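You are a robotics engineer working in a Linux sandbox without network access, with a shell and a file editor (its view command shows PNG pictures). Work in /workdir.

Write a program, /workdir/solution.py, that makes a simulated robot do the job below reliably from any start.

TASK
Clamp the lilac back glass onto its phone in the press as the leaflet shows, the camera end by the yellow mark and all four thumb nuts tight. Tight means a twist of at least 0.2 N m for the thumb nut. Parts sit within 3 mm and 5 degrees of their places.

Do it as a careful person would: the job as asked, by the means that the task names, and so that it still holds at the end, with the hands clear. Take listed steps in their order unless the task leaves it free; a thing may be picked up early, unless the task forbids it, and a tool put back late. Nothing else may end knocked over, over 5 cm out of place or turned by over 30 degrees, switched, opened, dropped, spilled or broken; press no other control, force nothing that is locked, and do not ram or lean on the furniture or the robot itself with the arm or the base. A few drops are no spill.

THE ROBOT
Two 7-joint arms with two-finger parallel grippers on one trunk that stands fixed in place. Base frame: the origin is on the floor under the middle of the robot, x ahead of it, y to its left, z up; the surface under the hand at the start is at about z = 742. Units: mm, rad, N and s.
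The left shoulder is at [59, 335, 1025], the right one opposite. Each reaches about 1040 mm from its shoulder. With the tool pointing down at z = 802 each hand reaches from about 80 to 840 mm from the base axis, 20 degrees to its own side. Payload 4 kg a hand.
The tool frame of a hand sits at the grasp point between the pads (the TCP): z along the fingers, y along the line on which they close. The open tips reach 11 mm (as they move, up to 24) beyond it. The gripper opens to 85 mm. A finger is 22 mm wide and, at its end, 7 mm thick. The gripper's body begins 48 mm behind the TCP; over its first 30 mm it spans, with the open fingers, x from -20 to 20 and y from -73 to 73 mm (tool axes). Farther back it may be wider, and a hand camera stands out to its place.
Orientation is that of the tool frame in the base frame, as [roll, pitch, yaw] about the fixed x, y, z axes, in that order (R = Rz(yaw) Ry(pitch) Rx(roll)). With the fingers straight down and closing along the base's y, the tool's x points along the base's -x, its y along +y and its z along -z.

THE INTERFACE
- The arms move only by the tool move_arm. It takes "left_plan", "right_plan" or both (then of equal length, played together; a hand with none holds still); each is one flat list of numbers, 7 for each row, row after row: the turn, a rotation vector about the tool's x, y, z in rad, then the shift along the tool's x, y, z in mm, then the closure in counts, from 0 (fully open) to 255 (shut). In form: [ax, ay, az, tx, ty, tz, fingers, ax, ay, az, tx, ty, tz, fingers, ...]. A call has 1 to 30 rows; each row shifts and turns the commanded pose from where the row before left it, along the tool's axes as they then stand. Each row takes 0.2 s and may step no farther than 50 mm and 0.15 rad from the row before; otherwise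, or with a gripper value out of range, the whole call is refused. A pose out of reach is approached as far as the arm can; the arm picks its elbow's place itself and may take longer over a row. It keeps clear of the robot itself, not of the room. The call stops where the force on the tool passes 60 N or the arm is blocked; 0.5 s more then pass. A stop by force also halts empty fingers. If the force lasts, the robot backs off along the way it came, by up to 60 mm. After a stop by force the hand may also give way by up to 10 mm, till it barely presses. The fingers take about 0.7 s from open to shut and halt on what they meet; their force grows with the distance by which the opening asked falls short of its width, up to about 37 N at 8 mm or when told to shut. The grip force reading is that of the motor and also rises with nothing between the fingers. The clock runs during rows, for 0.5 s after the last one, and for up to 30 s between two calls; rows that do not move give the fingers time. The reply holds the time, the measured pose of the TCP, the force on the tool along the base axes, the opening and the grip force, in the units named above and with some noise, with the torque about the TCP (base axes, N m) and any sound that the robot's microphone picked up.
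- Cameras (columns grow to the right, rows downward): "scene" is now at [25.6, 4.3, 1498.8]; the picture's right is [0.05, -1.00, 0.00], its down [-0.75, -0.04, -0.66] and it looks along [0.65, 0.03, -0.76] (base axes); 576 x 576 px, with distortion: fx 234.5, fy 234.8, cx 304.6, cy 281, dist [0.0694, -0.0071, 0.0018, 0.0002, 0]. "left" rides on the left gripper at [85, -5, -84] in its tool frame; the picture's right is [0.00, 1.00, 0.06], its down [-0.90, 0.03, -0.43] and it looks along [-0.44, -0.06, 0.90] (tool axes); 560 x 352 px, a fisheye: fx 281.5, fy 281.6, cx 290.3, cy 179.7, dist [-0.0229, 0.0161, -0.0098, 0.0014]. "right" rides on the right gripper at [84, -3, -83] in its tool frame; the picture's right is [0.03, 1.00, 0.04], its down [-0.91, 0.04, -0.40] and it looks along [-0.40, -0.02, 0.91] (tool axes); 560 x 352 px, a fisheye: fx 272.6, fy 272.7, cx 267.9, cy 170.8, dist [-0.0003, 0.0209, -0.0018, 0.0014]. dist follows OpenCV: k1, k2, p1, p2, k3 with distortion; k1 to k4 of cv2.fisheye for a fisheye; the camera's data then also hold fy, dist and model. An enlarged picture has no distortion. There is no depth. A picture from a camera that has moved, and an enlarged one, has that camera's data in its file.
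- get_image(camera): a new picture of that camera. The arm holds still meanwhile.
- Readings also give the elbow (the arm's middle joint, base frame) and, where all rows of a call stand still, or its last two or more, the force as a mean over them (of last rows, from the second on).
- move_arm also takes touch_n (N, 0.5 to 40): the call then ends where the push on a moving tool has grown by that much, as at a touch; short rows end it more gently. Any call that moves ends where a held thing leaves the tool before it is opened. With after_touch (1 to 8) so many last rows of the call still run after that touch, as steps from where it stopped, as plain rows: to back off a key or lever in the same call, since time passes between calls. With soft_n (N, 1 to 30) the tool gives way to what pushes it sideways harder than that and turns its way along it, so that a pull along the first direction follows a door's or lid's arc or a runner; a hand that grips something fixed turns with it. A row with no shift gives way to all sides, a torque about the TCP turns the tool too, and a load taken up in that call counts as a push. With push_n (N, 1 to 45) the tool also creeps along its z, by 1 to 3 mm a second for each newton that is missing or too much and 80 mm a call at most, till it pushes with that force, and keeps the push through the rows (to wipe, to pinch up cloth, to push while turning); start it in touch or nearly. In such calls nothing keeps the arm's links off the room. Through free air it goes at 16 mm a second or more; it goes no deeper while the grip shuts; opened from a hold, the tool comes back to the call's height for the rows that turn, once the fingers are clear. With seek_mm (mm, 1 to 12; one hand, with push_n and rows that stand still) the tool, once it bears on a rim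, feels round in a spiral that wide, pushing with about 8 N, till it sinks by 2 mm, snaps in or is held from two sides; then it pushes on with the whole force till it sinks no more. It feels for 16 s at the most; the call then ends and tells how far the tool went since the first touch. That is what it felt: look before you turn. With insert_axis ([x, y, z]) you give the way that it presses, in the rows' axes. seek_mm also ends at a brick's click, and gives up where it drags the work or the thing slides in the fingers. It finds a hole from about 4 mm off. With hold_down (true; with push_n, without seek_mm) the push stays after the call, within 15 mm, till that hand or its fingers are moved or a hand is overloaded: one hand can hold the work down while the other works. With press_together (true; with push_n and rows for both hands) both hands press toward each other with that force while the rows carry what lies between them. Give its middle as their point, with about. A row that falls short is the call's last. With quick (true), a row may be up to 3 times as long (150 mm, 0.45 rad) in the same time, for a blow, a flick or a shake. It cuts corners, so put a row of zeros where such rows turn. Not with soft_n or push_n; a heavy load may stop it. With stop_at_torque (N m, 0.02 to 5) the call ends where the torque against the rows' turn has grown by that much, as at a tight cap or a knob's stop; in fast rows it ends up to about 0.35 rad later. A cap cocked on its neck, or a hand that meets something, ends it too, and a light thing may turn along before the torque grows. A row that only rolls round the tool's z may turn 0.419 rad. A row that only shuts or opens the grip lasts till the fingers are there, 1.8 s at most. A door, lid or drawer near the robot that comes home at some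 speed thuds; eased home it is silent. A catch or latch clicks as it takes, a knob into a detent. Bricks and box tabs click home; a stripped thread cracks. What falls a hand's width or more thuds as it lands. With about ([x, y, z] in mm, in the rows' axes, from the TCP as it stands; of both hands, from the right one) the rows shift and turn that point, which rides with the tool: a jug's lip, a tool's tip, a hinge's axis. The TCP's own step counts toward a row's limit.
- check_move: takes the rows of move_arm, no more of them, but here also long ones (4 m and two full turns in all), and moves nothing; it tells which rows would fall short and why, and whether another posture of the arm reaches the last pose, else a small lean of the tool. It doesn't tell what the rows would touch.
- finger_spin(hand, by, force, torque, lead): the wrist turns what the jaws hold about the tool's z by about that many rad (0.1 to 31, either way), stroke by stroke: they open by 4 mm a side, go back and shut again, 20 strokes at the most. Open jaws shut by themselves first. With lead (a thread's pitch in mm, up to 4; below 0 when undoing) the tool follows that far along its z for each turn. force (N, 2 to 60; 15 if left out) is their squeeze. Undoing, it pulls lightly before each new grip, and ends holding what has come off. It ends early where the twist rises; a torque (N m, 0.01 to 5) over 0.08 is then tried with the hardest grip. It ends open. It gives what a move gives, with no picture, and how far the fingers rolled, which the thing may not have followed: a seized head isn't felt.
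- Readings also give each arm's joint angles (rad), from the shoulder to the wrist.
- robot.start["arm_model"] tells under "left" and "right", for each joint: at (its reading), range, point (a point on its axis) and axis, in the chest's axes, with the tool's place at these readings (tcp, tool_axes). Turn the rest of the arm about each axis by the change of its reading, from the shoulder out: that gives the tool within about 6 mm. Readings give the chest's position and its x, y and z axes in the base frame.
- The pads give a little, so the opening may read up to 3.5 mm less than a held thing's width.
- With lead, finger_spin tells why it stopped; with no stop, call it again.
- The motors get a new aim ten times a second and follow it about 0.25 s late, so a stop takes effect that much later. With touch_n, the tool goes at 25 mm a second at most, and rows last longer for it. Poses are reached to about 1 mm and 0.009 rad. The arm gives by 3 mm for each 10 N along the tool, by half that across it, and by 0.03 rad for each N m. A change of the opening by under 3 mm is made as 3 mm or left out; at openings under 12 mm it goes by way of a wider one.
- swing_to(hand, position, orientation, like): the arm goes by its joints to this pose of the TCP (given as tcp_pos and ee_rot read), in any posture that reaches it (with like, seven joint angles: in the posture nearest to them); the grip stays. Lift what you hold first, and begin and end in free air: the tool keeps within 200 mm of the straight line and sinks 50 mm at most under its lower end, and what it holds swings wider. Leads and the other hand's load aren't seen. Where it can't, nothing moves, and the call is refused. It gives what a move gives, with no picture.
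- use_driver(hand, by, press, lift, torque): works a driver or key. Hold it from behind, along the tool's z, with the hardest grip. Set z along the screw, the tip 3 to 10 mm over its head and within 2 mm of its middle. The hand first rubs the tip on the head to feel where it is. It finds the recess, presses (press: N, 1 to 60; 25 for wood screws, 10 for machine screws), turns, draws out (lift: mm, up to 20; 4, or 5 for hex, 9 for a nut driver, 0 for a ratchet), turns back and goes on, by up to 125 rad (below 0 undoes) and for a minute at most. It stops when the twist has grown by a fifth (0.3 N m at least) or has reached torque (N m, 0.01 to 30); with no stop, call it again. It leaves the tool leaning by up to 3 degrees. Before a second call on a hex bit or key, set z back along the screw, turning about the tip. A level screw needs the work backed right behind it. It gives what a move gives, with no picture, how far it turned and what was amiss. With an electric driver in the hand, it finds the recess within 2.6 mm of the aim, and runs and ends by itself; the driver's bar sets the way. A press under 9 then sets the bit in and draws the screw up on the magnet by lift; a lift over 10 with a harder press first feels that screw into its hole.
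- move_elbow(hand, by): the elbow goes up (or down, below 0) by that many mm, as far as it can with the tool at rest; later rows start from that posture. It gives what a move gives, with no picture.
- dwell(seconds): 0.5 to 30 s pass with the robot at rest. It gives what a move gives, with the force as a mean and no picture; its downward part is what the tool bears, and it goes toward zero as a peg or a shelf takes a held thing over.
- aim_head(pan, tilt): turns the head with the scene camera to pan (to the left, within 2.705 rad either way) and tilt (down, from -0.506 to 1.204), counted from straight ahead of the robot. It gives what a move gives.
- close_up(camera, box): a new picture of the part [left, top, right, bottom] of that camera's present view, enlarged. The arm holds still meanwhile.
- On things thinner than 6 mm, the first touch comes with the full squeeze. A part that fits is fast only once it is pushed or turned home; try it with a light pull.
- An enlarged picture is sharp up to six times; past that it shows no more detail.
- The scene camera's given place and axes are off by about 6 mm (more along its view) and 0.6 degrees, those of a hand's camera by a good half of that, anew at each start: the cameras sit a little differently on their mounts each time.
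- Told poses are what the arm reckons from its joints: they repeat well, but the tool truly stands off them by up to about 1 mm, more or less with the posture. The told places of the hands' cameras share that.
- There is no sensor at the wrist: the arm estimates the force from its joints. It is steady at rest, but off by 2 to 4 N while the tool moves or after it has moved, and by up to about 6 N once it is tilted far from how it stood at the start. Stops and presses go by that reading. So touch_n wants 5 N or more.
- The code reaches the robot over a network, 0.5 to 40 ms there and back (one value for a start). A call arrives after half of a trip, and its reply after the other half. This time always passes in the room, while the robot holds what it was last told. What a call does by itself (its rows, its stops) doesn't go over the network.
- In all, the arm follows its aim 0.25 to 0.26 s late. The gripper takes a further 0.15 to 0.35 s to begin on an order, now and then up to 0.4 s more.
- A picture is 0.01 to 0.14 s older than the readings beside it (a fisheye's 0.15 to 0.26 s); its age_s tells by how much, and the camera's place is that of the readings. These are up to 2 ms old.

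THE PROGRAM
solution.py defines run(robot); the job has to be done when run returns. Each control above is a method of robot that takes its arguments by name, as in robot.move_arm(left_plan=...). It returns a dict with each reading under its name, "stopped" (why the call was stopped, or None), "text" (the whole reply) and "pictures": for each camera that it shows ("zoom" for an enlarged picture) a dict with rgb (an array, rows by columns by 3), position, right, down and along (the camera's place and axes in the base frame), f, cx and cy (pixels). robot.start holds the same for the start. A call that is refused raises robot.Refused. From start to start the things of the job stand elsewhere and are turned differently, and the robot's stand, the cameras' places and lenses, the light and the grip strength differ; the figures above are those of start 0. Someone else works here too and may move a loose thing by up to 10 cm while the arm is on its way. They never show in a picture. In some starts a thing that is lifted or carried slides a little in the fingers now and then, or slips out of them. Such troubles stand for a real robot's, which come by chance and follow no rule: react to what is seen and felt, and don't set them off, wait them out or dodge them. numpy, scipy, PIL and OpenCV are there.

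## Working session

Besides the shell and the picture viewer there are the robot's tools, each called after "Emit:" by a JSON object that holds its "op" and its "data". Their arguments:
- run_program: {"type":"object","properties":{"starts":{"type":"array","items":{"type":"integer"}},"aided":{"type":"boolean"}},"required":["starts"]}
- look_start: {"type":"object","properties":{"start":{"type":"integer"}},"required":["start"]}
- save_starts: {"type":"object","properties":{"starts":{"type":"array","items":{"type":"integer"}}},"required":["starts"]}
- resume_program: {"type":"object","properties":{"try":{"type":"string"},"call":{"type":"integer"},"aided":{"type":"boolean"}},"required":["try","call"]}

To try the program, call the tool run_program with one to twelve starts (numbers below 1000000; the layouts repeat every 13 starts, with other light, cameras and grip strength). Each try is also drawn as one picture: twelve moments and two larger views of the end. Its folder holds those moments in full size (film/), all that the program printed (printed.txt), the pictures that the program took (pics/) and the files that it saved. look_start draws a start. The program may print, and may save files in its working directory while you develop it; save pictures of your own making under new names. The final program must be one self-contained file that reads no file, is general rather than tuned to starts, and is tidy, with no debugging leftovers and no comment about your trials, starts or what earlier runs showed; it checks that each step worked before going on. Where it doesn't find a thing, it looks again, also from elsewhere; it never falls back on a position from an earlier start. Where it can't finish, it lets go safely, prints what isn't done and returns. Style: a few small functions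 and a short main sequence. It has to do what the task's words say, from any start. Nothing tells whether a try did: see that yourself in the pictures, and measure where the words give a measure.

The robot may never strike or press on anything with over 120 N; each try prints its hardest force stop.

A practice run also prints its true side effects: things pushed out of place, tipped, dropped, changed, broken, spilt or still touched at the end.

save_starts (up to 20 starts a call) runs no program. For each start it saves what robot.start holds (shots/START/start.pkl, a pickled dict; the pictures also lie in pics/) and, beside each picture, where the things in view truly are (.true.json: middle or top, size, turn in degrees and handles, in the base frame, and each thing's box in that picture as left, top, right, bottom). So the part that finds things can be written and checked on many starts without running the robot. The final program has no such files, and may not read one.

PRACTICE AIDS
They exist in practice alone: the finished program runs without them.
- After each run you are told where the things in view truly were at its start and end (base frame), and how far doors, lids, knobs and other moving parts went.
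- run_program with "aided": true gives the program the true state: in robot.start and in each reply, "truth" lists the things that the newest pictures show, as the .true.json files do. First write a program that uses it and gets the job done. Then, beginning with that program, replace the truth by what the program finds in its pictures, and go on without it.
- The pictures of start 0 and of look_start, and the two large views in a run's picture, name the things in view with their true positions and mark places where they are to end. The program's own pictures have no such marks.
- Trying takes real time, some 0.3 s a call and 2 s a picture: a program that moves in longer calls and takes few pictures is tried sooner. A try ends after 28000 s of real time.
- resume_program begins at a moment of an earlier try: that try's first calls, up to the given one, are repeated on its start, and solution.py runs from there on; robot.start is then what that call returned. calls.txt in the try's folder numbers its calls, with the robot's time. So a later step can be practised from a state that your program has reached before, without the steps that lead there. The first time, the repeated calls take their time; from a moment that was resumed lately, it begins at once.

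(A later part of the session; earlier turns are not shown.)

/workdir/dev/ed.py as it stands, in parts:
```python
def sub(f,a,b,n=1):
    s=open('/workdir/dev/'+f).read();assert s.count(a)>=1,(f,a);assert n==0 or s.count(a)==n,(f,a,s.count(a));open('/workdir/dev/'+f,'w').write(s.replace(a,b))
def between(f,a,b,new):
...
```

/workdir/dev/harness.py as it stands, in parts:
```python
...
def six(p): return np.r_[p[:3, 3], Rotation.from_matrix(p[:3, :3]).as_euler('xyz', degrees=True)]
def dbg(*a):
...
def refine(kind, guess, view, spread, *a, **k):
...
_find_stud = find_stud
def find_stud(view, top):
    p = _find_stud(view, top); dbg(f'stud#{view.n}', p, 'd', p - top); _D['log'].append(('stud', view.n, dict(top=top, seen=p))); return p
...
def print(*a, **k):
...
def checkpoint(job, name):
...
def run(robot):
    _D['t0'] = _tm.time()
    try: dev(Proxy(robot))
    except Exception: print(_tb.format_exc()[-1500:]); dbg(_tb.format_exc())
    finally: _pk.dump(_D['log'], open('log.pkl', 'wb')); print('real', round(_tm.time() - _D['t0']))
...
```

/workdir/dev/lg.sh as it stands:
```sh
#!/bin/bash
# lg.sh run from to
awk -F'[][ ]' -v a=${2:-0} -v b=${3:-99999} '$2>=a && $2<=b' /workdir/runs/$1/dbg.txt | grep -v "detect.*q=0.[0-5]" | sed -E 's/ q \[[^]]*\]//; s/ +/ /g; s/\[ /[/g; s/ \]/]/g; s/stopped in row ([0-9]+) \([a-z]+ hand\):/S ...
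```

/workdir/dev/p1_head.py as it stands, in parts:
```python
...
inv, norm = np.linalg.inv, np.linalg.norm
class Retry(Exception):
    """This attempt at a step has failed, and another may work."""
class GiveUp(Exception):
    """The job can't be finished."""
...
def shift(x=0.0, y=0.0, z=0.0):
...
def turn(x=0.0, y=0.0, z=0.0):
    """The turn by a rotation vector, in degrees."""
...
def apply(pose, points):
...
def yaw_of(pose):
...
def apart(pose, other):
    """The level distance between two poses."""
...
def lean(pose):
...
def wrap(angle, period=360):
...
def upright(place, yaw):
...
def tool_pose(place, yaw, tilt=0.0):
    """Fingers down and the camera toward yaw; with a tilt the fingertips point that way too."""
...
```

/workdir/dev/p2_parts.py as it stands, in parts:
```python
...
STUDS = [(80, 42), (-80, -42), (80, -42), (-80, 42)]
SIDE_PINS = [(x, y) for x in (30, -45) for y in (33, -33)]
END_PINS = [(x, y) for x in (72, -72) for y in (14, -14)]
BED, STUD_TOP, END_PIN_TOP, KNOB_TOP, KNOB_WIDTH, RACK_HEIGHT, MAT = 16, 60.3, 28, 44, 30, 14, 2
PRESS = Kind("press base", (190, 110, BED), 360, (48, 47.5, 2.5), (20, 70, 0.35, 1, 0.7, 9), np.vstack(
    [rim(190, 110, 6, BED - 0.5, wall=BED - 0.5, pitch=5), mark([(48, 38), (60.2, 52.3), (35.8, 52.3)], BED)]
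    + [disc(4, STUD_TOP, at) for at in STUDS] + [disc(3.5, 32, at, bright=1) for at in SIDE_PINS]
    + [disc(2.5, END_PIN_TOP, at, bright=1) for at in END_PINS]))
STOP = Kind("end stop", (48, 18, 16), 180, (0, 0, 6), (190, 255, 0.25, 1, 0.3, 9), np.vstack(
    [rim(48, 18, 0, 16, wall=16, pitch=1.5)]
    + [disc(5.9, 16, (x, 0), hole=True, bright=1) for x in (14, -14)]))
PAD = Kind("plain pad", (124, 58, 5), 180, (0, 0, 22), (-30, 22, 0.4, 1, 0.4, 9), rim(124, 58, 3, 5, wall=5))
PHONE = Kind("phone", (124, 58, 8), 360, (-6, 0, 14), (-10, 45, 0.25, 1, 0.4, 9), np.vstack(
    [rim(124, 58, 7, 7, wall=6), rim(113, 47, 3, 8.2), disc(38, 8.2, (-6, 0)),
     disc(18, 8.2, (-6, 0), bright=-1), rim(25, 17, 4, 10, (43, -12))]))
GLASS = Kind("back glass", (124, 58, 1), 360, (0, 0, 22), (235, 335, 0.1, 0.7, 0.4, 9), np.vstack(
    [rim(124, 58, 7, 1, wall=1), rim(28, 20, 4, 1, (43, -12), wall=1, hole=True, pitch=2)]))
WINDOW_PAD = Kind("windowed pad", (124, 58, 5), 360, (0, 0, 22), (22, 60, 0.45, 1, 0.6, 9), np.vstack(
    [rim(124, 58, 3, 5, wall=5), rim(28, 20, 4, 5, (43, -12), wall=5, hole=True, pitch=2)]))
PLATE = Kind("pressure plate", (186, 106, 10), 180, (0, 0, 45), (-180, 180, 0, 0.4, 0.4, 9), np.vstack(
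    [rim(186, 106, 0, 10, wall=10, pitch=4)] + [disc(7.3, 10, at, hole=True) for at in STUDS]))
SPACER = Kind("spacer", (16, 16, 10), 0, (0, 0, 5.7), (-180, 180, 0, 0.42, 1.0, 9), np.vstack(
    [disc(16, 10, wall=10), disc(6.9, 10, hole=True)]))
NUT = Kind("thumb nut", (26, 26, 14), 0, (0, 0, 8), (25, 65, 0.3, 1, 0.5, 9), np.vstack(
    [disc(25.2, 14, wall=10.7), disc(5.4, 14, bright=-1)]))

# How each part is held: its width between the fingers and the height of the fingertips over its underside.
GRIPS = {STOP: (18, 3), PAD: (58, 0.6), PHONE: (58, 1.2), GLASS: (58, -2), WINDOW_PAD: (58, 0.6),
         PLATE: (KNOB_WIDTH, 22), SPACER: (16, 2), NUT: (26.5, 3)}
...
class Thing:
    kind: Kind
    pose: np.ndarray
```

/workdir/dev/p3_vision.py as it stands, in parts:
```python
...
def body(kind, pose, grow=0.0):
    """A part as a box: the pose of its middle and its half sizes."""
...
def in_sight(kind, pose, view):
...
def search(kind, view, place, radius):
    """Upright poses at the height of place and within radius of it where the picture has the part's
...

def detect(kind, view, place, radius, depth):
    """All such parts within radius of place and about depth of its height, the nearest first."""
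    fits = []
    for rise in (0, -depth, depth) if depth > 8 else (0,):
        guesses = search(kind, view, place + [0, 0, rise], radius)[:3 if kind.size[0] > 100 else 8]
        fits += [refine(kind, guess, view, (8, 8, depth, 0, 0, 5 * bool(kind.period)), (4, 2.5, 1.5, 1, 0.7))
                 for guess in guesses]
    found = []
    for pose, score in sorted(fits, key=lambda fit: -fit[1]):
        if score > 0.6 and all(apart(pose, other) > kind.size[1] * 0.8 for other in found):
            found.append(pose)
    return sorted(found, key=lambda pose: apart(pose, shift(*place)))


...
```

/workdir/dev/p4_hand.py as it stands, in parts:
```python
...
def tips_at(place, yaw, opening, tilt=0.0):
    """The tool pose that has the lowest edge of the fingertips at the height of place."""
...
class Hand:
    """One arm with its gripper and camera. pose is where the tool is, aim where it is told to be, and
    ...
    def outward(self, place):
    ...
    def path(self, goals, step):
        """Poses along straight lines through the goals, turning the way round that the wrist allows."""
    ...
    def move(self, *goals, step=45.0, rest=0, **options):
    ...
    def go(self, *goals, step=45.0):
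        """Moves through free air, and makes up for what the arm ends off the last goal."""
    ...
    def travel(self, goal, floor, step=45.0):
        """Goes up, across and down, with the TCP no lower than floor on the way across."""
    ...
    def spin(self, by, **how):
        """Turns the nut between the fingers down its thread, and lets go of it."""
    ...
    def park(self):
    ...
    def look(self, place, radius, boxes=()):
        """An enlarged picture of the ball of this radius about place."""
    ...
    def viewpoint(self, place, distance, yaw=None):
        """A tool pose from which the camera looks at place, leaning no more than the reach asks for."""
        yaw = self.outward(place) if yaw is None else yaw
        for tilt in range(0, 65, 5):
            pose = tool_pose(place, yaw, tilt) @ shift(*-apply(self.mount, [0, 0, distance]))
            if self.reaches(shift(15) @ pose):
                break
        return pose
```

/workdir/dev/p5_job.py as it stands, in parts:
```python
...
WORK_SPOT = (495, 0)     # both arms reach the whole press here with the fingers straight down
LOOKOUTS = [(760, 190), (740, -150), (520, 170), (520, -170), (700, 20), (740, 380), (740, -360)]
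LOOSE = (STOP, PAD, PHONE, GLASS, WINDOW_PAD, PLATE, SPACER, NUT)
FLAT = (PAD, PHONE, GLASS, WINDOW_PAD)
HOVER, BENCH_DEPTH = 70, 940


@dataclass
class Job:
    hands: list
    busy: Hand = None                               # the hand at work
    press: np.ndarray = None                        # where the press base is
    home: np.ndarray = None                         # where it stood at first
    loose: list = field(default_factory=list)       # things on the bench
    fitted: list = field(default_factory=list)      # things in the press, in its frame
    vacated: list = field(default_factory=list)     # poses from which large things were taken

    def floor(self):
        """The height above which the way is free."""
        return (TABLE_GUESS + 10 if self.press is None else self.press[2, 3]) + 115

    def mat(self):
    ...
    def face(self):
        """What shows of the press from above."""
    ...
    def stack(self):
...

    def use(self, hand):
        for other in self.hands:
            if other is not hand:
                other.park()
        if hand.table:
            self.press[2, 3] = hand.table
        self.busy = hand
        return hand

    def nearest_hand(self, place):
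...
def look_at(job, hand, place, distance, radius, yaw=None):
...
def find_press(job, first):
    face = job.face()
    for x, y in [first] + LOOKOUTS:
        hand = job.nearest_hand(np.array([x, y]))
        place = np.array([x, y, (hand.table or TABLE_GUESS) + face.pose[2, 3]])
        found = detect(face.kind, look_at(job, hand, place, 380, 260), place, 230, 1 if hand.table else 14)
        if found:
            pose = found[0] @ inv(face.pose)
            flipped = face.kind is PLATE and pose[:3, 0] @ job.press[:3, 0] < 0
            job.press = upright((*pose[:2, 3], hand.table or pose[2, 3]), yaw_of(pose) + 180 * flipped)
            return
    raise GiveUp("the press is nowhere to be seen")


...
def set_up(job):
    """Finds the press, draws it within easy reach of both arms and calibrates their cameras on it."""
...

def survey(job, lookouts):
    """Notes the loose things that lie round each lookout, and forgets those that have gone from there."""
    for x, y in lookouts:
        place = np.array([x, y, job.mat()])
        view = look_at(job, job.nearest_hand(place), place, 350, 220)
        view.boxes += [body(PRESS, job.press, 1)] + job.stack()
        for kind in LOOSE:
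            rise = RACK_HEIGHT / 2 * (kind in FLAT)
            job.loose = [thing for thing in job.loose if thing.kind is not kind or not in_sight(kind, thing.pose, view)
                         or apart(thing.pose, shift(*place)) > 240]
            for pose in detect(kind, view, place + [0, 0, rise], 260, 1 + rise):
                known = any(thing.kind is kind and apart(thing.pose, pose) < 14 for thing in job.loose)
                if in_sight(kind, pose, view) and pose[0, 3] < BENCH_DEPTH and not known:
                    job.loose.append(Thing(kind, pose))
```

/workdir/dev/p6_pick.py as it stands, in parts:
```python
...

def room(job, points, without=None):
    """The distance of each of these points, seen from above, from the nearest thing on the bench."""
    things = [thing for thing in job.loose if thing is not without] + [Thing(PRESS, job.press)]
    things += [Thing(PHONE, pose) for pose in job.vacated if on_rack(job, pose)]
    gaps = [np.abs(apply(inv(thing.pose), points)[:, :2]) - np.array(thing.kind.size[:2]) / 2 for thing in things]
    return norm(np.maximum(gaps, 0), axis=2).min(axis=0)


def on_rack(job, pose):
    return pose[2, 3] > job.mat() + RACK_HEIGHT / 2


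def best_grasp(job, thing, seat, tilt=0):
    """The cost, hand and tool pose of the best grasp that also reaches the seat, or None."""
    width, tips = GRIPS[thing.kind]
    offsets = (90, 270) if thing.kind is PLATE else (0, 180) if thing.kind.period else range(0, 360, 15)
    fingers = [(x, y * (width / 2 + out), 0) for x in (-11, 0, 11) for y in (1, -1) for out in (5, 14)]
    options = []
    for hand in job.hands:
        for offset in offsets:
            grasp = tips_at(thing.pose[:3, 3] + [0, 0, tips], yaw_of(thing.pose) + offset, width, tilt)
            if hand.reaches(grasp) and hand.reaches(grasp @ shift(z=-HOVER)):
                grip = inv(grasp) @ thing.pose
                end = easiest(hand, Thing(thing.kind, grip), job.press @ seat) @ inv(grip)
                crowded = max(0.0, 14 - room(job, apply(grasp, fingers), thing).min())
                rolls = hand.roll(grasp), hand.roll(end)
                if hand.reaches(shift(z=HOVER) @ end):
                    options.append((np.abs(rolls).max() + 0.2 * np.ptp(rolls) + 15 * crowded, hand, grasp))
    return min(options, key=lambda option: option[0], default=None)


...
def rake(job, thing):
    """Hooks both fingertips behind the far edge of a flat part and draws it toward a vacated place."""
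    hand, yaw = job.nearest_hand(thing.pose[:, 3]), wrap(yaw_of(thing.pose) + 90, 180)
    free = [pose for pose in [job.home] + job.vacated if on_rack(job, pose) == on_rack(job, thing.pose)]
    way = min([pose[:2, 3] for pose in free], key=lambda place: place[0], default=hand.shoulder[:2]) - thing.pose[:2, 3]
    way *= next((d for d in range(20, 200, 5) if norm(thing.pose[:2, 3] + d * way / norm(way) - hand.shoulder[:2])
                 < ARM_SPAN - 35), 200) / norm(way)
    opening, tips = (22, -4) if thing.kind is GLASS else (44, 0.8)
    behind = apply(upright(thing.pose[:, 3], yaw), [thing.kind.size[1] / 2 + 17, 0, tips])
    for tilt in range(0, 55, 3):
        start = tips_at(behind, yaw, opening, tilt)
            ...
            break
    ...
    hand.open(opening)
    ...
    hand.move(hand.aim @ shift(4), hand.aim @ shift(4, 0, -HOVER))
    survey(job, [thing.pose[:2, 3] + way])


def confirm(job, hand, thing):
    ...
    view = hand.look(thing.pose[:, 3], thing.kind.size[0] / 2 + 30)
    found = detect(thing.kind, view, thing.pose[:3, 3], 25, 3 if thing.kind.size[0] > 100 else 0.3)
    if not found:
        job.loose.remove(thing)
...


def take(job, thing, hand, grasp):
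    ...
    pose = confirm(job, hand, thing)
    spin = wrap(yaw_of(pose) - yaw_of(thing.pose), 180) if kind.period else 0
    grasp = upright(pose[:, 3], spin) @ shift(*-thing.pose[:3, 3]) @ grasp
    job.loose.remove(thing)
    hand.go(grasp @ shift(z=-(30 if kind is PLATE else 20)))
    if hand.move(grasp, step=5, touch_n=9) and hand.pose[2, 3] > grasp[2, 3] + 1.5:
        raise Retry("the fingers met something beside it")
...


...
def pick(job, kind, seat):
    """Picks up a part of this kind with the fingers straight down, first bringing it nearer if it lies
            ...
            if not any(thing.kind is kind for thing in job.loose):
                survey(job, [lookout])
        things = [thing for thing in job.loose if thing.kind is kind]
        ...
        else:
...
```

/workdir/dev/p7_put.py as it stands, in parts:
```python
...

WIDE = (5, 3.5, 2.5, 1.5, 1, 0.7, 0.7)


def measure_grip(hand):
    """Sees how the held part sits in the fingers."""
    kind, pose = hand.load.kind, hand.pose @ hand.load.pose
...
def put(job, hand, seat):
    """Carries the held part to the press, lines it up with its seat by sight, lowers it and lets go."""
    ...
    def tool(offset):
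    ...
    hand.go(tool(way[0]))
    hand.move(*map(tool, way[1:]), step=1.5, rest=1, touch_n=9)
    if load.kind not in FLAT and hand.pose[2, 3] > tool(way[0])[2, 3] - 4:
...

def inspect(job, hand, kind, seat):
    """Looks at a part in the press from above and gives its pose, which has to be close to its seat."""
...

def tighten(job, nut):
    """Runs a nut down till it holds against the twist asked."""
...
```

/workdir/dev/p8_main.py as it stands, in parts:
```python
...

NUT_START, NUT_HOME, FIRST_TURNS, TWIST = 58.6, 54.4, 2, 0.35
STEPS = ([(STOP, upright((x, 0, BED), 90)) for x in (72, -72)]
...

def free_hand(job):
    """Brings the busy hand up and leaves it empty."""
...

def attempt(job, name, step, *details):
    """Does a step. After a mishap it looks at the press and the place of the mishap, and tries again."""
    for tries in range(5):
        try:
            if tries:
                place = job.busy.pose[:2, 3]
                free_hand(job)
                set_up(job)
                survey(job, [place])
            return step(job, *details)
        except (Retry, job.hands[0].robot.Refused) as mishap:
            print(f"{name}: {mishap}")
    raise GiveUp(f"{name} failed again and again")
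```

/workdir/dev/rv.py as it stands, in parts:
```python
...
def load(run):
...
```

```bash
cd /workdir; n=$(grep -m1 "CHECKPOINT windowed" runs/016_start1/dbg.txt | sed -E 's/\[([0-9]+).*/\1/'); dev/lg.sh 016_start1 $((n+1)) $((n+22))
```

```text
[250 485s] l [479.5 400.7 990.9] [179.8 -0.3 -14.7] w 65.9 0.2 F [-2.0,-0.4,1.7] Tz -0.16 
[251 488s] r [817.1 -89. 858.6] [179.8 -19.5 6.8] w 85.1 0.1 F [-0.3,-1.8,-1.0] Tz 0.39 
[252 489s] r [816.9 -89. 859.3] [179.8 -20. 6.8] w 85.1 0.0 F [-0.5,-2.1,-1.1] Tz 0.18 
[253 491s] r [817.6 -89.1 859.3] [179.8 -20. 6.8] w 43.7 0.1 F [-0.7,-2.3,0.0] Tz 0.45 
[254 491s] fit#71 detect pressure plate [849.7 -84.5 745.7 0. 0. 96.7] q=0.99 d [0.2 -0.3 0.1 0. 0. 0.4] true [849.0,-85.0] 746.0 -83.0 0
[255 492s] r [832. -87.2 821.9] [179.8 -20. 6.8] w 43.7 0.1 F [-1.3,-0.4,0.4] Tz 0.21 
[256 494s] r [842.2 -86. 793.4] [179.8 -20. 6.8] w 43.7 0.1 F [-1.4,-1.2,0.0] Tz 0.39 t9
[257 495s] r [842.1 -85.7 793.8] [179.8 -20.1 6.7] w 31.8 38.5 F [-1.7,0.1,0.5] Tz 0.2 
[258 496s] r [828.1 -88.4 801.2] [179.4 -18.6 6.9] w 31.8 39.0 F [-0.9,-2.7,-5.7] Tz 0.39 
[259 499s] r [640.8 5.7 805.5] [179.5 -20.1 -2.6] w 31.8 38.3 F [-2.6,-0.9,-3.0] Tz 0.35 
[260 500s] r [641. 5.5 802.8] [179.3 -20. -2.6] w 31.4 38.4 F [-0.5,-2.0,-3.8] Tz 0.32 t9 STOP5 touch
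[261 501s] r [641.2 4.9 803.6] [179.8 -20. -2.7] w 42.2 0.1 F [0.7,-1.5,-0.2] Tz 0.39 
[262 502s] r [617.3 6.7 869.4] [179.8 -20. -2.7] w 42.2 0.0 F [-1.4,-1.9,0.5] Tz 0.27 
[263 504s] r [647.7 3.8 861.8] [-179.4 -0.2 -2.7] w 42.2 0.0 F [-0.8,0.2,0.7] Tz 0.43 
[264 505s] r [647.8 4.7 861.8] [-179.9 -0.3 -2.7] w 42.2 0.1 F [-0.6,-0.3,0.0] Tz 0.26 
[265 506s] r [647.8 4.7 861.9] [-179.9 -0.3 -2.7] w 44.8 0.2 F [-0.7,-0.2,0.0] Tz 0.26 
[266 506s] PRINT pressure plate: it is no longer where it was
[267 508s] r [647.8 4.7 861.9] [-179.9 -0.3 -2.7] w 57.0 0.0 F [-0.7,-0.2,0.0] Tz 0.26 
[268 508s] r [647.8 4.7 861.9] [-179.9 -0.3 -2.7] w 57.0 0.0 F [-0.6,-0.2,0.0] Tz 0.26 
[269 512s] r [481.1 -398.3 991.3] [179.9 -0.1 14.8] w 57.0 0.1 F [1.2,-0.8,0.0] Tz 0.02 
[270 515s] l [561.6 -63.7 995.3] [179.9 -0.1 -36.3] w 65.9 0.0 F [-2.1,0.8,1.9] Tz -0.05 
[271 516s] l [561.6 -63.9 995.3] [179.9 -0.1 -36.8] w 65.9 0.1 F [-2.3,0.4,2.3] Tz -0.06 
```

```bash
cd /workdir; dev/lg.sh 016_start1 100 107;  dev/lg.sh 016_start1 157 185 | grep -v "fit#" | head -12; cd dev; python3 rv.py 016_start1 3 0.8 0 71 72 74 11 12 73
```

```text
[100 203s] r [498.6 -61.6 803.2] [-179.9 -0.5 1.7] w 18.1 32.8 F [-1.4,-1.0,0.2] Tz 0.25 
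[101 203s] fit#24 measure_grip end stop [498.5 -61.8 774.9 -0.2 0.1 2.] q=0.97 d [0. 0.1 0.1 -0.1 0.1 -0.1] true [499.0,-62.0] 775.0 92.0 0
[101 203s] fit#24 measure_grip end stop [498.5 -61.8 774.9 -0.2 0.1 2.] q=0.97 d [0. 0.1 0.1 -0.1 0.1 -0.1] true [499.0,-62.0] 775.0 92.0 0
[102 204s] r [498.7 -61.6 803.3] [-179.9 -0.5 1.7] w 18.1 33.1 F [-1.3,-1.1,0.0] Tz 0.25 
[103 206s] r [499. -61.5 799.3] [-179.9 -0.5 1.7] w 18.1 32.8 F [-1.8,-1.5,1.0] Tz 0.13 t9 STOP8 touch
[104 224s] r [497.2 -61.6 787.6] [-180. -0.5 2.7] w 18.1 32.5 F [0.3,-1.0,8.9] Tz 0.25 {'push_n': 8,'seek_mm': 3} the right tool went since the first touch: [-0.9,-0.8,0.0]
[105 225s] r [497.2 -61.6 787.6] [-179.8 -0.7 3.] w 18.1 32.6 F [0.7,-0.6,8.3] Tz 0.19 t9
[106 225s] fit#25 measure_grip end stop [497.4 -61.9 759.6 -0.4 0. 3.5] q=0.96 d [0.2 -0.1 0.3 -0.3 0.1 0.1] true [497.0,-62.0] 760.0 93.0 0
[106 225s] fit#25 measure_grip end stop [497.4 -61.9 759.6 -0.4 0. 3.5] q=0.96 d [0.2 -0.1 0.3 -0.3 0.1 0.1] true [497.0,-62.0] 760.0 93.0 0
[106 225s] SEAT end stop [-0.6 -0. 0. -0.4 0. 1.5]
[107 227s] r [497.4 -61.6 787.6] [-179.8 -0.7 3.] w 25.9 0.0 F [-0.5,-0.9,-0.8] Tz 0.22 
[157 310s] l [777.6 166.6 984.2] [179.8 -14.8 -12.] w 65.9 0.1 F [-1.2,-0.3,-0.4] Tz 0.02 
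[158 311s] l [777.6 166.6 984.2] [179.8 -14.8 -12.] w 84.7 0.1 F [-0.9,-0.2,-0.2] Tz 0.01 
[160 320s] l [480.5 399.5 990.6] [179.9 -0.3 -15.2] w 84.7 0.0 F [-1.3,-1.4,2.5] Tz -0.09 
[161 323s] r [768.4 -168.6 985.2] [179.8 -14.8 15.7] w 25.9 0.1 F [-1.5,-1.3,-0.2] Tz 0.28 
[162 324s] r [767.4 -172.1 987.2] [179.8 -14.8 15.7] w 25.9 0.1 F [-1.1,0.2,-0.7] Tz 0.13 
[163 326s] r [767.4 -172.1 987.] [179.8 -14.8 15.4] w 85.1 0.0 F [-0.9,-0.2,-0.4] Tz 0.37 
[165 336s] r [480.3 -399. 991.4] [179.9 0.2 14.8] w 85.1 0.1 F [0.2,-1.3,0.3] Tz 0.25 
[166 338s] l [592.4 123.6 971.1] [179.9 0. -19.7] w 84.7 0.0 F [-2.4,0.2,1.7] Tz 0.05 
[168 347s] l [480.1 400.1 990.8] [179.7 -0.3 -15.2] w 84.7 0.0 F [0.3,-2.4,2.5] Tz 0.08 
[169 350s] r [607.5 -169.1 973.7] [179.7 0.3 19.5] w 85.1 0.1 F [0.3,-0.8,-0.4] Tz 0.25 
[171 358s] r [479.2 -400.1 991.6] [-179.9 0.2 15.2] w 85.1 0.0 F [0.2,-0.8,0.7] Tz 0.21 
[172 361s] l [711. -6.6 984.1] [-179.8 -14.9 -26.3] w 84.7 0.1 F [0.0,-0.5,1.0] Tz -0.02 
```

View /workdir/view/m.png

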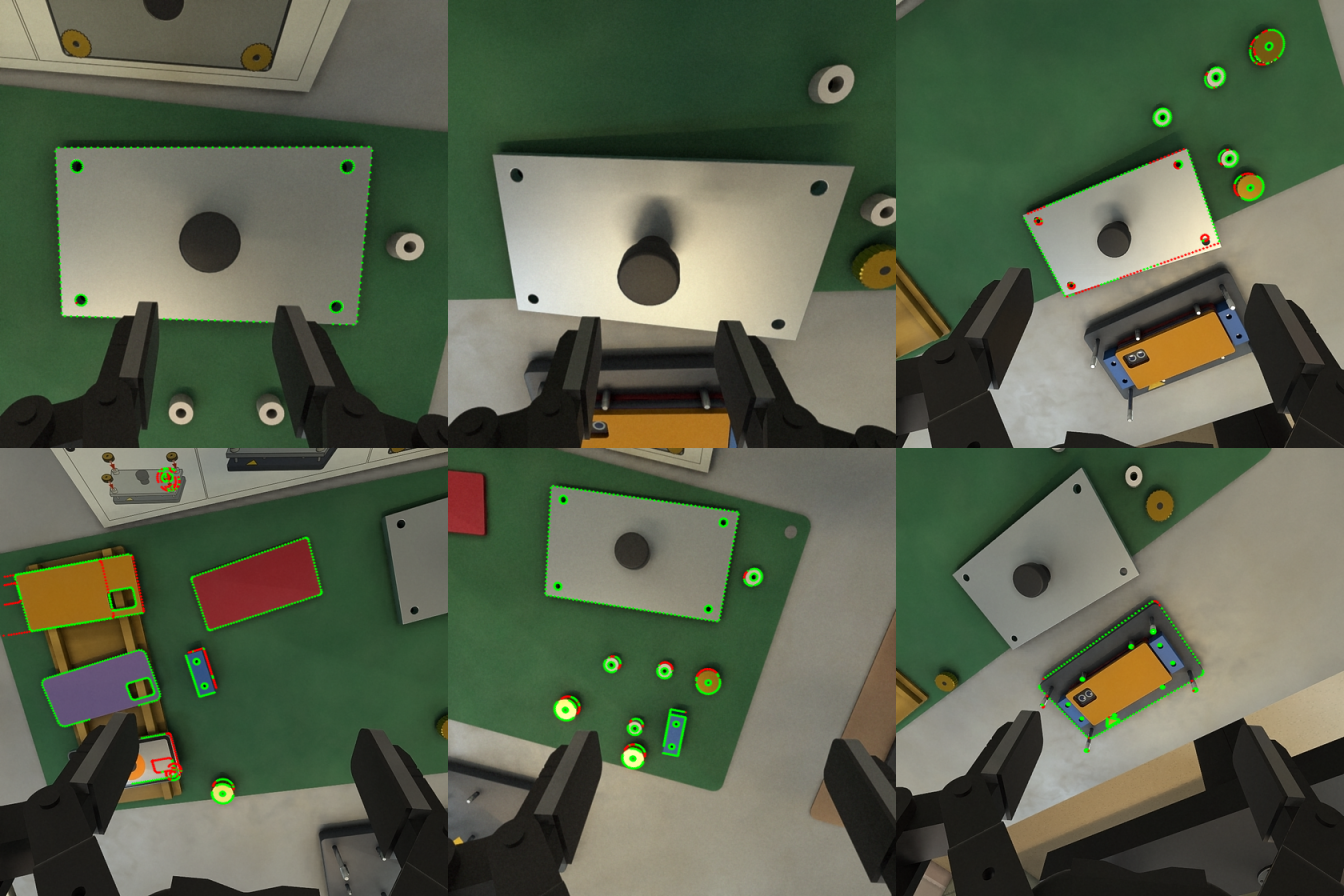

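```bash
cd /workdir; dev/lg.sh 016_start0 146 231 | grep "detect plain" | head; cd dev; n=$(./lg.sh 016_start0 146 231 | grep "detect plain" | sed -E 's/.*fit#([0-9]+).*/\1/' | uniq | head -2 | tr '\n' ' '); python3 rv.py 016_start0 3 0.8 0 $n 37
```

```text
[176 372s] fit#45 detect plain pad [779.3 -487.1 760.5 0. 0. 97.9] q=0.67 d [1.9 0.2 8.8 0. 0. 1.4] true [495.0,4.0] 758.0 -88.0 0
[191 402s] fit#48 detect plain pad [775.8 -481.5 752.7 0. 0. 96.5] q=0.66 d [-0.2 3. 0.9 0. 0. -0.] true [495.0,4.0] 758.0 -88.0 0
[204 430s] fit#51 detect plain pad [777.1 -481.6 755.2 0. 0. 97.6] q=0.66 d [-0.1 0.9 3.4 0. 0. 1.] true [495.0,4.0] 758.0 -88.0 0
[207 440s] fit#52 detect plain pad [798.8 -472.8 755.9 0. 0. 97.3] q=0.70 d [1.4 0.5 0.7 0. 0. -2.3] true [495.0,4.0] 758.0 -88.0 0
[215 450s] fit#53 detect plain pad [777.4 -481.3 753.5 0. 0. 97.7] q=0.71 d [-0.2 0.3 2.6 0. 0. 1.1] true [495.0,4.0] 758.0 -88.0 0
[228 479s] fit#56 detect plain pad [776.9 -482. 753. 0. 0. 97.6] q=0.62 d [-1.4 2.3 1.3 0. 0. 1.1] true [495.0,4.0] 758.0 -88.0 0
[228 479s] fit#56 detect plain pad [794.3 -484. 746. 0. 0. 97.8] q=0.68 d [1.5 1.9 -5.7 0. 0. 1.3] true [495.0,4.0] 758.0 -88.0 0
```

View /workdir/view/m.png

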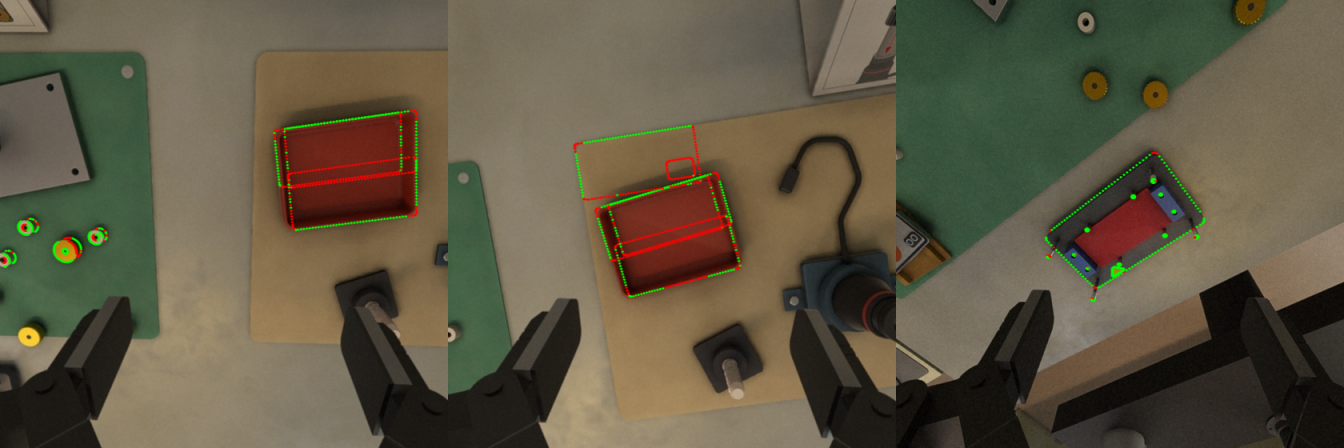

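```bash
cd /workdir/dev; cat > /tmp/ed1.py <<'EOF'
import sys; sys.path.insert(0,'/workdir/dev')
from ed import *
between('p3_vision.py','def detect(','def find_stud','''def detect(kind, view, place, radius, depth, rises=(0,), slant=0):
    """All such parts within radius of place, the nearest first. They are sought at these rises over
    place, and may lie about depth off them and lean by about slant."""
    large = kind.size[0] > 100
    spread, reaches = (8, 8, depth, slant, slant, 5 * bool(kind.period)), (6, 5, 4) * bool(slant) + (4, 2.5, 1.5, 1, 0.7)
    fits = [refine(kind, guess, view, spread, reaches if large else reaches[-5:])
            for rise in rises for guess in search(kind, view, place + [0, 0, rise], radius)[:3 if large else 8]]
    found = []
    for pose, score in sorted(fits, key=lambda fit: -fit[1]):
        if score > (0.76 if kind in FLAT else 0.62) and all(apart(pose, other) > kind.size[1] * 0.8 for other in found):
            found.append(pose)
    return sorted(found, key=lambda pose: apart(pose, shift(*place)))


''')
sub('p5_job.py','''LOOSE = (STOP, PAD, PHONE, GLASS, WINDOW_PAD, PLATE, SPACER, NUT)
FLAT = (PAD, PHONE, GLASS, WINDOW_PAD)
HOVER, BENCH_DEPTH = 70, 940
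''','''BENCH = np.array([[330, -420], [930, 480]])
HOVER = 70
''')
sub('p5_job.py','LOOKOUTS = [(760, 190), (740, -150), (520, 170), (520, -170), (700, 20), (740, 380), (740, -360)]','LOOKOUTS = [(740, 290), (740, 60), (740, -170), (500, -170), (500, 200), (740, -330)]')
sub('p2_parts.py','# How each part is held','''FLAT = (PAD, PHONE, GLASS, WINDOW_PAD)

# The steps of the leaflet: each part with its seat in the frame of the press.
NUT_START, NUT_HOME = 58.6, 54.4
STEPS = ([(STOP, upright((x, 0, BED), 90)) for x in (72, -72)]
         + [(PAD, shift(z=BED)), (PHONE, shift(z=21)), (GLASS, shift(z=29)), (WINDOW_PAD, shift(z=30)),
            (PLATE, shift(z=35))]
         + [(SPACER, shift(*stud, 44.7)) for stud in STUDS] + [(NUT, shift(*stud, NUT_START)) for stud in STUDS])

# How each part is held''')
sub('p2_parts.py','''    kind: Kind
    pose: np.ndarray
''','''    kind: Kind
    pose: np.ndarray
    stray: bool = False     # it lies on other things, or askew
''')
between('p8_main.py','NUT_START','def free_hand','')
sub('p7_put.py','WIDE = (5, 3.5, 2.5, 1.5, 1, 0.7, 0.7)','WIDE = (5, 3.5, 2.5, 1.5, 1, 0.7, 0.7)\nFIRST_TURNS, TWIST = 2, 0.35')
sub('p5_job.py','''        found = detect(face.kind, look_at(job, hand, place, 380, 260), place, 230, 1 if hand.table else 14)
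''','''        depth, rises = (1, [0]) if hand.table else (14, [0, -14, 14])
        found = detect(face.kind, look_at(job, hand, place, 380, 240), place, 230, depth, rises)
''')
between('p5_job.py','def survey(job',None,'''def survey(job, *lookouts):
    """Notes the loose things that lie round each lookout, and forgets those that have gone from there."""
    for x, y in lookouts:
        place = np.array([x, y, job.mat()])
        view = look_at(job, job.nearest_hand(place), place, 400, 215)
        view.boxes += [body(PRESS, job.press, 1)] + job.stack()
        job.loose = [thing for thing in job.loose if not in_sight(thing.kind, thing.pose, view)]
        for kind in dict(STEPS[len(job.fitted):]):
            depth, rises = (3, [0, RACK_HEIGHT]) if kind in FLAT else (1, [0])
            for pose in detect(kind, view, place, 300, depth, rises):
                if in_sight(kind, pose, view) and (np.clip(pose[:2, 3], *BENCH) == pose[:2, 3]).all():
                    job.note(Thing(kind, pose))


def hunt(job, kind, place):
    """Looks round place for parts of this kind that have come to lie on other things or askew."""
    place = np.array([*place[:2], job.mat()])
    view = look_at(job, job.nearest_hand(place), place, 290, 140)
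    for pose in detect(kind, view, place, 110, 8, (0, 15, 30, 45, 60), 10):
        known = [thing.pose for thing in job.loose if thing.kind is kind]
        known += [job.press @ thing.pose for thing in job.fitted if thing.kind is kind]
        if all(norm(pose[:3, 3] - other[:3, 3]) > 9 for other in known) or (kind.size[0] > 100 and lean(pose) > 3):
            job.note(Thing(kind, pose, stray=True))


''')
sub('p5_job.py','''    def use(self, hand):''','''    def note(self, seen):
        self.loose = [thing for thing in self.loose
                      if thing.kind is not seen.kind or apart(thing.pose, seen.pose) > 0.8 * seen.kind.size[1]] + [seen]

    def use(self, hand):''')
sub('p4_hand.py','''        """A tool pose from which the camera looks at place, leaning no more than the reach asks for."""''','''        """A tool pose from which the camera sees place clear of the fingers, leaning no more than it must."""''')
sub('p4_hand.py','apply(self.mount, [0, 0, distance])','apply(self.mount @ turn(x=10), [0, 0, distance])')
# picking
between('p6_pick.py','def room(job','def on_rack','''def room(job, points, without=None):
    """The level distance of each of these points from the nearest thing that stands higher than it."""
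    boxes = [body(thing.kind, thing.pose) for thing in job.loose if thing is not without]
    boxes += [body(PRESS, job.press)] + job.stack()
    boxes += [body(GLASS, pose) for pose in job.vacated if on_rack(job, pose) and not without]
    posts = [(*at, STUD_TOP, 3) for at in STUDS] + [(*at, 32, 3) for at in SIDE_PINS + END_PINS]
    posts += [(0, 0, job.face().pose[2, 3] + KNOB_TOP, KNOB_WIDTH / 2)] * (job.face().kind is PLATE)
    boxes += [(job.press @ shift(x, y), np.array([radius, radius, top])) for x, y, top, radius in posts]
    gaps = np.array([np.abs(apply(inv(pose), points)) - half for pose, half in boxes])
    above = np.array([points[:, 2] > pose[2, 3] + half[2] for pose, half in boxes])
    return (norm(np.maximum(gaps[..., :2], 0), axis=2) + 1000 * above).min(axis=0)


''')
sub('p6_pick.py','grasp = tips_at(thing.pose[:3, 3] + [0, 0, tips], yaw_of(thing.pose) + offset, width, tilt)','grasp = thing.pose @ tips_at((0, 0, tips), offset, width, tilt)')
sub('p6_pick.py','survey(job, [thing.pose[:2, 3] + way])','survey(job, thing.pose[:2, 3] + way)')
sub('p6_pick.py','survey(job, [lookout])','survey(job, lookout)')
sub('p6_pick.py','''    found = detect(thing.kind, view, thing.pose[:3, 3], 25, 3 if thing.kind.size[0] > 100 else 0.3)
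''','''    depth = 6 if thing.stray else 3 if thing.kind.size[0] > 100 else 0.3
    found = detect(thing.kind, view, thing.pose[:3, 3], 25, depth, slant=10 * thing.stray)
''')
sub('p6_pick.py','''    spin = wrap(yaw_of(pose) - yaw_of(thing.pose), 180) if kind.period else 0
    grasp = upright(pose[:, 3], spin) @ shift(*-thing.pose[:3, 3]) @ grasp
''','''    spin = yaw_of(thing.pose) - yaw_of(pose)
    grasp = pose @ turn(z=spin - wrap(spin, 180) * bool(kind.period)) @ inv(thing.pose) @ grasp
''')
sub('p6_pick.py','hand.pose[2, 3] > grasp[2, 3] + 1.5','hand.pose[2, 3] > grasp[2, 3] + 3')
# putting
between('p7_put.py','    hand.move(*map(tool, way[1:]), step=1.5, rest=1, touch_n=9)','    measure_grip(hand)\n    dbg','''    hand.move(*map(tool, way[1:]), step=1.5, rest=1, touch_n=9 if load.kind in FLAT else 13)
    if load.kind is NUT or (load.kind not in FLAT and hand.pose[2, 3] > tool(way[-1])[2, 3] + 3.5):
        hand.move(hand.aim, rest=2, push_n=8, seek_mm=3)
        hand.move(shift(z=min(0.0, tool(way[-1])[2, 3] - hand.aim[2, 3])) @ hand.aim, step=1.5, rest=1, touch_n=9)
''')
between('p7_put.py','def inspect(job','def tighten','''def seen_in_place(job, hand, kind, seat):
    """Looks at a seat from above. Gives the pose of the part that sits there, or None."""
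    pose = job.press @ seat
    yaw = yaw_of(hand.aim) if apart(hand.aim, pose) < 10 else hand.outward(pose[:, 3])
    job.use(hand).travel(tool_pose(pose[:3, 3] + [0, 0, 85], yaw), job.floor(), step=25)
    view = hand.look(apply(pose, [0, 0, kind.size[2]]), 0.6 * kind.size[0] + 14)
    seen, score = refine(kind, pose, view, (3, 3, 1, 1, 1, 2 * bool(kind.period)), WIDE[2:])
    near = apart(seen, pose) < 3.5 and abs(seen[2, 3] - pose[2, 3]) < 3 and lean(seen) < 2.5
    return seen if near and score > 0.55 else None


def inspect(job, hand, kind, seat):
    seen = seen_in_place(job, hand, kind, seat)
    if seen is None:
        raise Retry("it doesn't sit in its place")
    return seen


def install(job, kind, seat):
    if job.mishap is not None and seen_in_place(job, job.busy, kind, seat) is not None:
        return job.fitted.append(Thing(kind, seat))
    if job.mishap is not None:
        survey(job, job.mishap)
        hunt(job, kind, job.mishap)
    hand = pick(job, kind, seat)
    put(job, hand, seat)
    if kind is NUT:
        hand.go(tips_at(apply(job.press @ seat, [0, 0, GRIPS[NUT][1]]), yaw_of(hand.aim), GRIPS[NUT][0]))
        hand.spin(2 * np.pi * FIRST_TURNS)
        seat = seat @ shift(z=-FIRST_TURNS)
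    inspect(job, hand, kind, seat)
    job.fitted.append(Thing(kind, seat))


''')
sub('p5_job.py','''    loose: list''','''    mishap: np.ndarray = None                       # where the last attempt at this step failed
    loose: list''')
between('p8_main.py','def attempt',None,'''def attempt(job, name, step, *details):
    """Does a step. After a mishap it frees the hand, finds the press anew and tries again."""
    job.mishap = None
    for _ in range(5):
        try:
            if job.mishap is not None:
                free_hand(job)
                set_up(job)
            return step(job, *details)
        except (Retry, job.hands[0].robot.Refused) as mishap:
            print(f"{name}: {mishap}")
            job.mishap = job.busy.pose[:2, 3]
    raise GiveUp(f"{name} failed again and again")


''')
EOF
python3 /tmp/ed1.py
cat > e8.py <<'EOF'
QUICK=0
if QUICK: FIRST_TURNS=0.15
def dev(robot):
    job=Job([Hand(robot,s) for s in('left','right')])
    attempt(job,'set up',set_up)
    for h in job.hands: dbg('CAL',six(h.correction),h.table,six(job.press))
    attempt(job,'survey',survey,*LOOKOUTS[:3])
    for t in job.loose: dbg('LOOSE',t.kind.name,six(t.pose))
    checkpoint(job,'surveyed %d'%len(job.loose))
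    for kind,seat in STEPS:
        attempt(job,kind.name,install,kind,seat);checkpoint(job,kind.name)
    if QUICK: return
    for nut in job.fitted[-4:]: attempt(job,'tighten',tighten,nut)
    attempt(job,'home',carry_home)
    for h in job.hands: h.park()
EOF
sed -i 's/print(_tb.format_exc()\[-1500:\])/print(_tb.format_exc()[-400:])/' harness.py
./mk.sh e8.py
```

```text
(no output)
```

Emit:
{"op": "run_program", "data": {"starts": [1,3,4], "aided": true}}

```text
start 1: the program ran to its end; ended at 664 s after 351 calls; force stops 0; side effects: pr base is still touched; picture: runs/017_start1/film.png
truly, at the start (base frame, mm): press base middle [665.0, 80.0, 776.0], turned -92.0 degrees; plain silicone pad middle [848.0, 143.0, 748.0], turned -81.0 degrees; freshly glued phone middle [674.0, 319.0, 764.0], turned -87.0 degrees; lilac back glass middle [765.0, 327.0, 760.0], turned 98.0 degrees; windowed silicone pad middle [868.0, 323.0, 762.0], turned 90.0 degrees; pressure plate middle [849.0, -85.0, 768.0], turned -83.0 degrees; end stop middle [673.0, -172.0, 754.0], turned 95.0 degrees; end stop middle [766.0, 214.0, 754.0], turned -82.0 degrees; nylon spacer middle [731.0, -84.0, 751.0], turned -83.0 degrees; nylon spacer middle [666.0, -127.0, 751.0], turned -98.0 degrees; nylon spacer middle [741.0, -143.0, 751.0], turned -123.0 degrees; nylon spacer middle [859.0, -204.0, 751.0], turned -95.0 degrees; thumb nut middle [631.0, -134.0, 753.0], turned -112.0 degrees; thumb nut middle [743.0, -191.0, 753.0], turned -115.0 degrees; thumb nut middle [621.0, 213.0, 753.0], turned -99.0 degrees; thumb nut middle [667.0, -46.0, 753.0], turned -84.0 degrees
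truly, at the end (base frame, mm): press base middle [496.0, 11.0, 774.0], turned -88.0 degrees; plain silicone pad middle [496.0, 11.0, 762.0], turned -88.0 degrees; freshly glued phone middle [496.0, 10.0, 769.0], turned -88.0 degrees; lilac back glass middle [497.0, 11.0, 773.0], turned -89.0 degrees; windowed silicone pad middle [576.0, 122.0, 748.0], turned -34.0 degrees; pressure plate middle [849.0, -85.0, 768.0], turned -83.0 degrees; end stop middle [499.0, -61.0, 768.0], turned 92.0 degrees; end stop middle [495.0, 83.0, 768.0], turned -89.0 degrees; nylon spacer middle [731.0, -84.0, 751.0], turned -83.0 degrees; nylon spacer middle [666.0, -127.0, 751.0], turned -98.0 degrees; nylon spacer middle [741.0, -143.0, 751.0], turned -123.0 degrees; nylon spacer middle [859.0, -204.0, 751.0], turned -95.0 degrees; thumb nut middle [631.0, -134.0, 753.0], turned -112.0 degrees; thumb nut middle [743.0, -191.0, 753.0], turned -115.0 degrees; thumb nut middle [619.0, 213.0, 753.0], turned -107.0 degrees; thumb nut middle [667.0, -46.0, 753.0], turned -84.0 degrees
end stop: it isn't between the fingers
plain pad: it doesn't go down into its seat
plain pad: it slipped out of the fingers
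windowed pad: it slipped out of the fingers
windowed pad: it slipped out of the fingers
windowed pad: the fingers met something beside it
windowed pad: the fingers met something beside it
windowed pad: the fingers met something beside it
  File "solution.py", line 1078, in run
    try: dev(Proxy(robot))
         ~~~^^^^^^^^^^^^^^
  File "solution.py", line 1096, in dev
    attempt(job,kind.name,install,kind,seat);checkpoint(job,kind.name)
    ~~~~~~~^^^^^^^^^^^^^^^^^^^^^^^^^^^^^^^^^
  File "solution.py", line 1016, in attempt
    raise GiveUp(f"{name} failed again and again")
<run_path>.GiveUp: windowed pad failed again and again

real 649

start 3: the program ran to its end; ended at 621 s after 292 calls; force stops 0; side effects: pr glass is still touched; picture: runs/017_start3/film.png
truly, at the start (base frame, mm): press base middle [693.0, 81.0, 775.0], turned -100.0 degrees; plain silicone pad middle [822.0, 157.0, 748.0], turned -86.0 degrees; freshly glued phone middle [625.0, 315.0, 764.0], turned 87.0 degrees; lilac back glass middle [735.0, 323.0, 760.0], turned -95.0 degrees; windowed silicone pad middle [834.0, 313.0, 762.0], turned 97.0 degrees; pressure plate middle [833.0, -113.0, 767.0], turned -90.0 degrees; end stop middle [636.0, -158.0, 753.0], turned 105.0 degrees; end stop middle [673.0, -86.0, 753.0], turned -59.0 degrees; nylon spacer middle [643.0, -64.0, 750.0], turned -90.0 degrees; nylon spacer middle [720.0, -72.0, 750.0], turned -101.0 degrees; nylon spacer middle [752.0, 216.0, 750.0], turned -73.0 degrees; nylon spacer middle [626.0, -126.0, 750.0], turned -78.0 degrees; thumb nut middle [729.0, -226.0, 752.0], turned -82.0 degrees; thumb nut middle [625.0, 193.0, 752.0], turned -68.0 degrees; thumb nut middle [743.0, -135.0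, 752.0], turned -114.0 degrees; thumb nut middle [700.0, -176.0, 752.0], turned -86.0 degrees
truly, at the end (base frame, mm): press base middle [495.0, 7.0, 773.0], turned -88.0 degrees; plain silicone pad middle [496.0, 6.0, 762.0], turned -88.0 degrees; freshly glued phone middle [496.0, 8.0, 769.0], turned -88.0 degrees; lilac back glass middle [752.0, 322.0, 760.0], turned -95.0 degrees; windowed silicone pad middle [834.0, 313.0, 762.0], turned 97.0 degrees; pressure plate middle [833.0, -113.0, 767.0], turned -90.0 degrees; end stop middle [494.0, 79.0, 767.0], turned 91.0 degrees; end stop middle [497.0, -65.0, 767.0], turned -88.0 degrees; nylon spacer middle [643.0, -64.0, 750.0], turned -90.0 degrees; nylon spacer middle [720.0, -72.0, 750.0], turned -101.0 degrees; nylon spacer middle [752.0, 216.0, 750.0], turned -73.0 degrees; nylon spacer middle [626.0, -126.0, 750.0], turned -78.0 degrees; thumb nut middle [729.0, -226.0, 752.0], turned -82.0 degrees; thumb nut middle [625.0, 194.0, 752.0], turned -69.0 degrees; thumb nut middle [743.0, -135.0, 752.0], turned -114.0 degrees; thumb nut middle [700.0, -176.0, 752.0], turned -86.0 degrees
plain pad: it doesn't go down into its seat
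back glass: it isn't between the fingers
back glass: it isn't between the fingers
back glass: it isn't between the fingers
back glass: it isn't between the fingers
back glass: it isn't between the fingers
:
  File "solution.py", line 1078, in run
    try: dev(Proxy(robot))
         ~~~^^^^^^^^^^^^^^
  File "solution.py", line 1096, in dev
    attempt(job,kind.name,install,kind,seat);checkpoint(job,kind.name)
    ~~~~~~~^^^^^^^^^^^^^^^^^^^^^^^^^^^^^^^^^
  File "solution.py", line 1016, in attempt
    raise GiveUp(f"{name} failed again and again")
<run_path>.GiveUp: back glass failed again and again

real 638

start 4: the program ran to its end; ended at 560 s after 281 calls; force stops 0; side effects: pr glass is still touched; picture: runs/017_start4/film.png
truly, at the start (base frame, mm): press base middle [691.0, 30.0, 778.0], turned -97.0 degrees; plain silicone pad middle [835.0, 75.0, 750.0], turned -108.0 degrees; freshly glued phone middle [692.0, 280.0, 767.0], turned -78.0 degrees; lilac back glass middle [786.0, 283.0, 762.0], turned -96.0 degrees; windowed silicone pad middle [885.0, 286.0, 764.0], turned -82.0 degrees; pressure plate middle [845.0, -146.0, 770.0], turned -84.0 degrees; end stop middle [653.0, 158.0, 756.0], turned -87.0 degrees; end stop middle [763.0, 151.0, 756.0], turned -109.0 degrees; nylon spacer middle [634.0, -184.0, 753.0], turned -85.0 degrees; nylon spacer middle [666.0, -115.0, 753.0], turned -126.0 degrees; nylon spacer middle [622.0, -93.0, 753.0], turned -82.0 degrees; nylon spacer middle [776.0, -267.0, 753.0], turned -74.0 degrees; thumb nut middle [663.0, -152.0, 755.0], turned -104.0 degrees; thumb nut middle [736.0, -145.0, 755.0], turned -106.0 degrees; thumb nut middle [724.0, -196.0, 755.0], turned -78.0 degrees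; thumb nut middle [690.0, -229.0, 755.0], turned -104.0 degrees
truly, at the end (base frame, mm): press base middle [497.0, 5.0, 776.0], turned -90.0 degrees; plain silicone pad middle [498.0, 3.0, 764.0], turned -90.0 degrees; freshly glued phone middle [497.0, 4.0, 772.0], turned -90.0 degrees; lilac back glass middle [760.0, 282.0, 762.0], turned -94.0 degrees; windowed silicone pad middle [885.0, 286.0, 764.0], turned -82.0 degrees; pressure plate middle [845.0, -146.0, 770.0], turned -84.0 degrees; end stop middle [497.0, 76.0, 770.0], turned -89.0 degrees; end stop middle [497.0, -68.0, 770.0], turned 90.0 degrees; nylon spacer middle [634.0, -184.0, 753.0], turned -85.0 degrees; nylon spacer middle [666.0, -115.0, 753.0], turned -126.0 degrees; nylon spacer middle [622.0, -93.0, 753.0], turned -82.0 degrees; nylon spacer middle [776.0, -267.0, 753.0], turned -74.0 degrees; thumb nut middle [663.0, -152.0, 755.0], turned -104.0 degrees; thumb nut middle [736.0, -145.0, 755.0], turned -106.0 degrees; thumb nut middle [724.0, -196.0, 755.0], turned -78.0 degrees; thumb nut middle [690.0, -229.0, 755.0], turned -104.0 degrees
back glass: it isn't between the fingers
back glass: it isn't between the fingers
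back glass: it isn't between the fingers
back glass: it isn't between the fingers
back glass: it isn't between the fingers
:
  File "solution.py", line 1078, in run
    try: dev(Proxy(robot))
         ~~~^^^^^^^^^^^^^^
  File "solution.py", line 1096, in dev
    attempt(job,kind.name,install,kind,seat);checkpoint(job,kind.name)
    ~~~~~~~^^^^^^^^^^^^^^^^^^^^^^^^^^^^^^^^^
  File "solution.py", line 1016, in attempt
    raise GiveUp(f"{name} failed again and again")
<run_path>.GiveUp: back glass failed again and again

real 539
```

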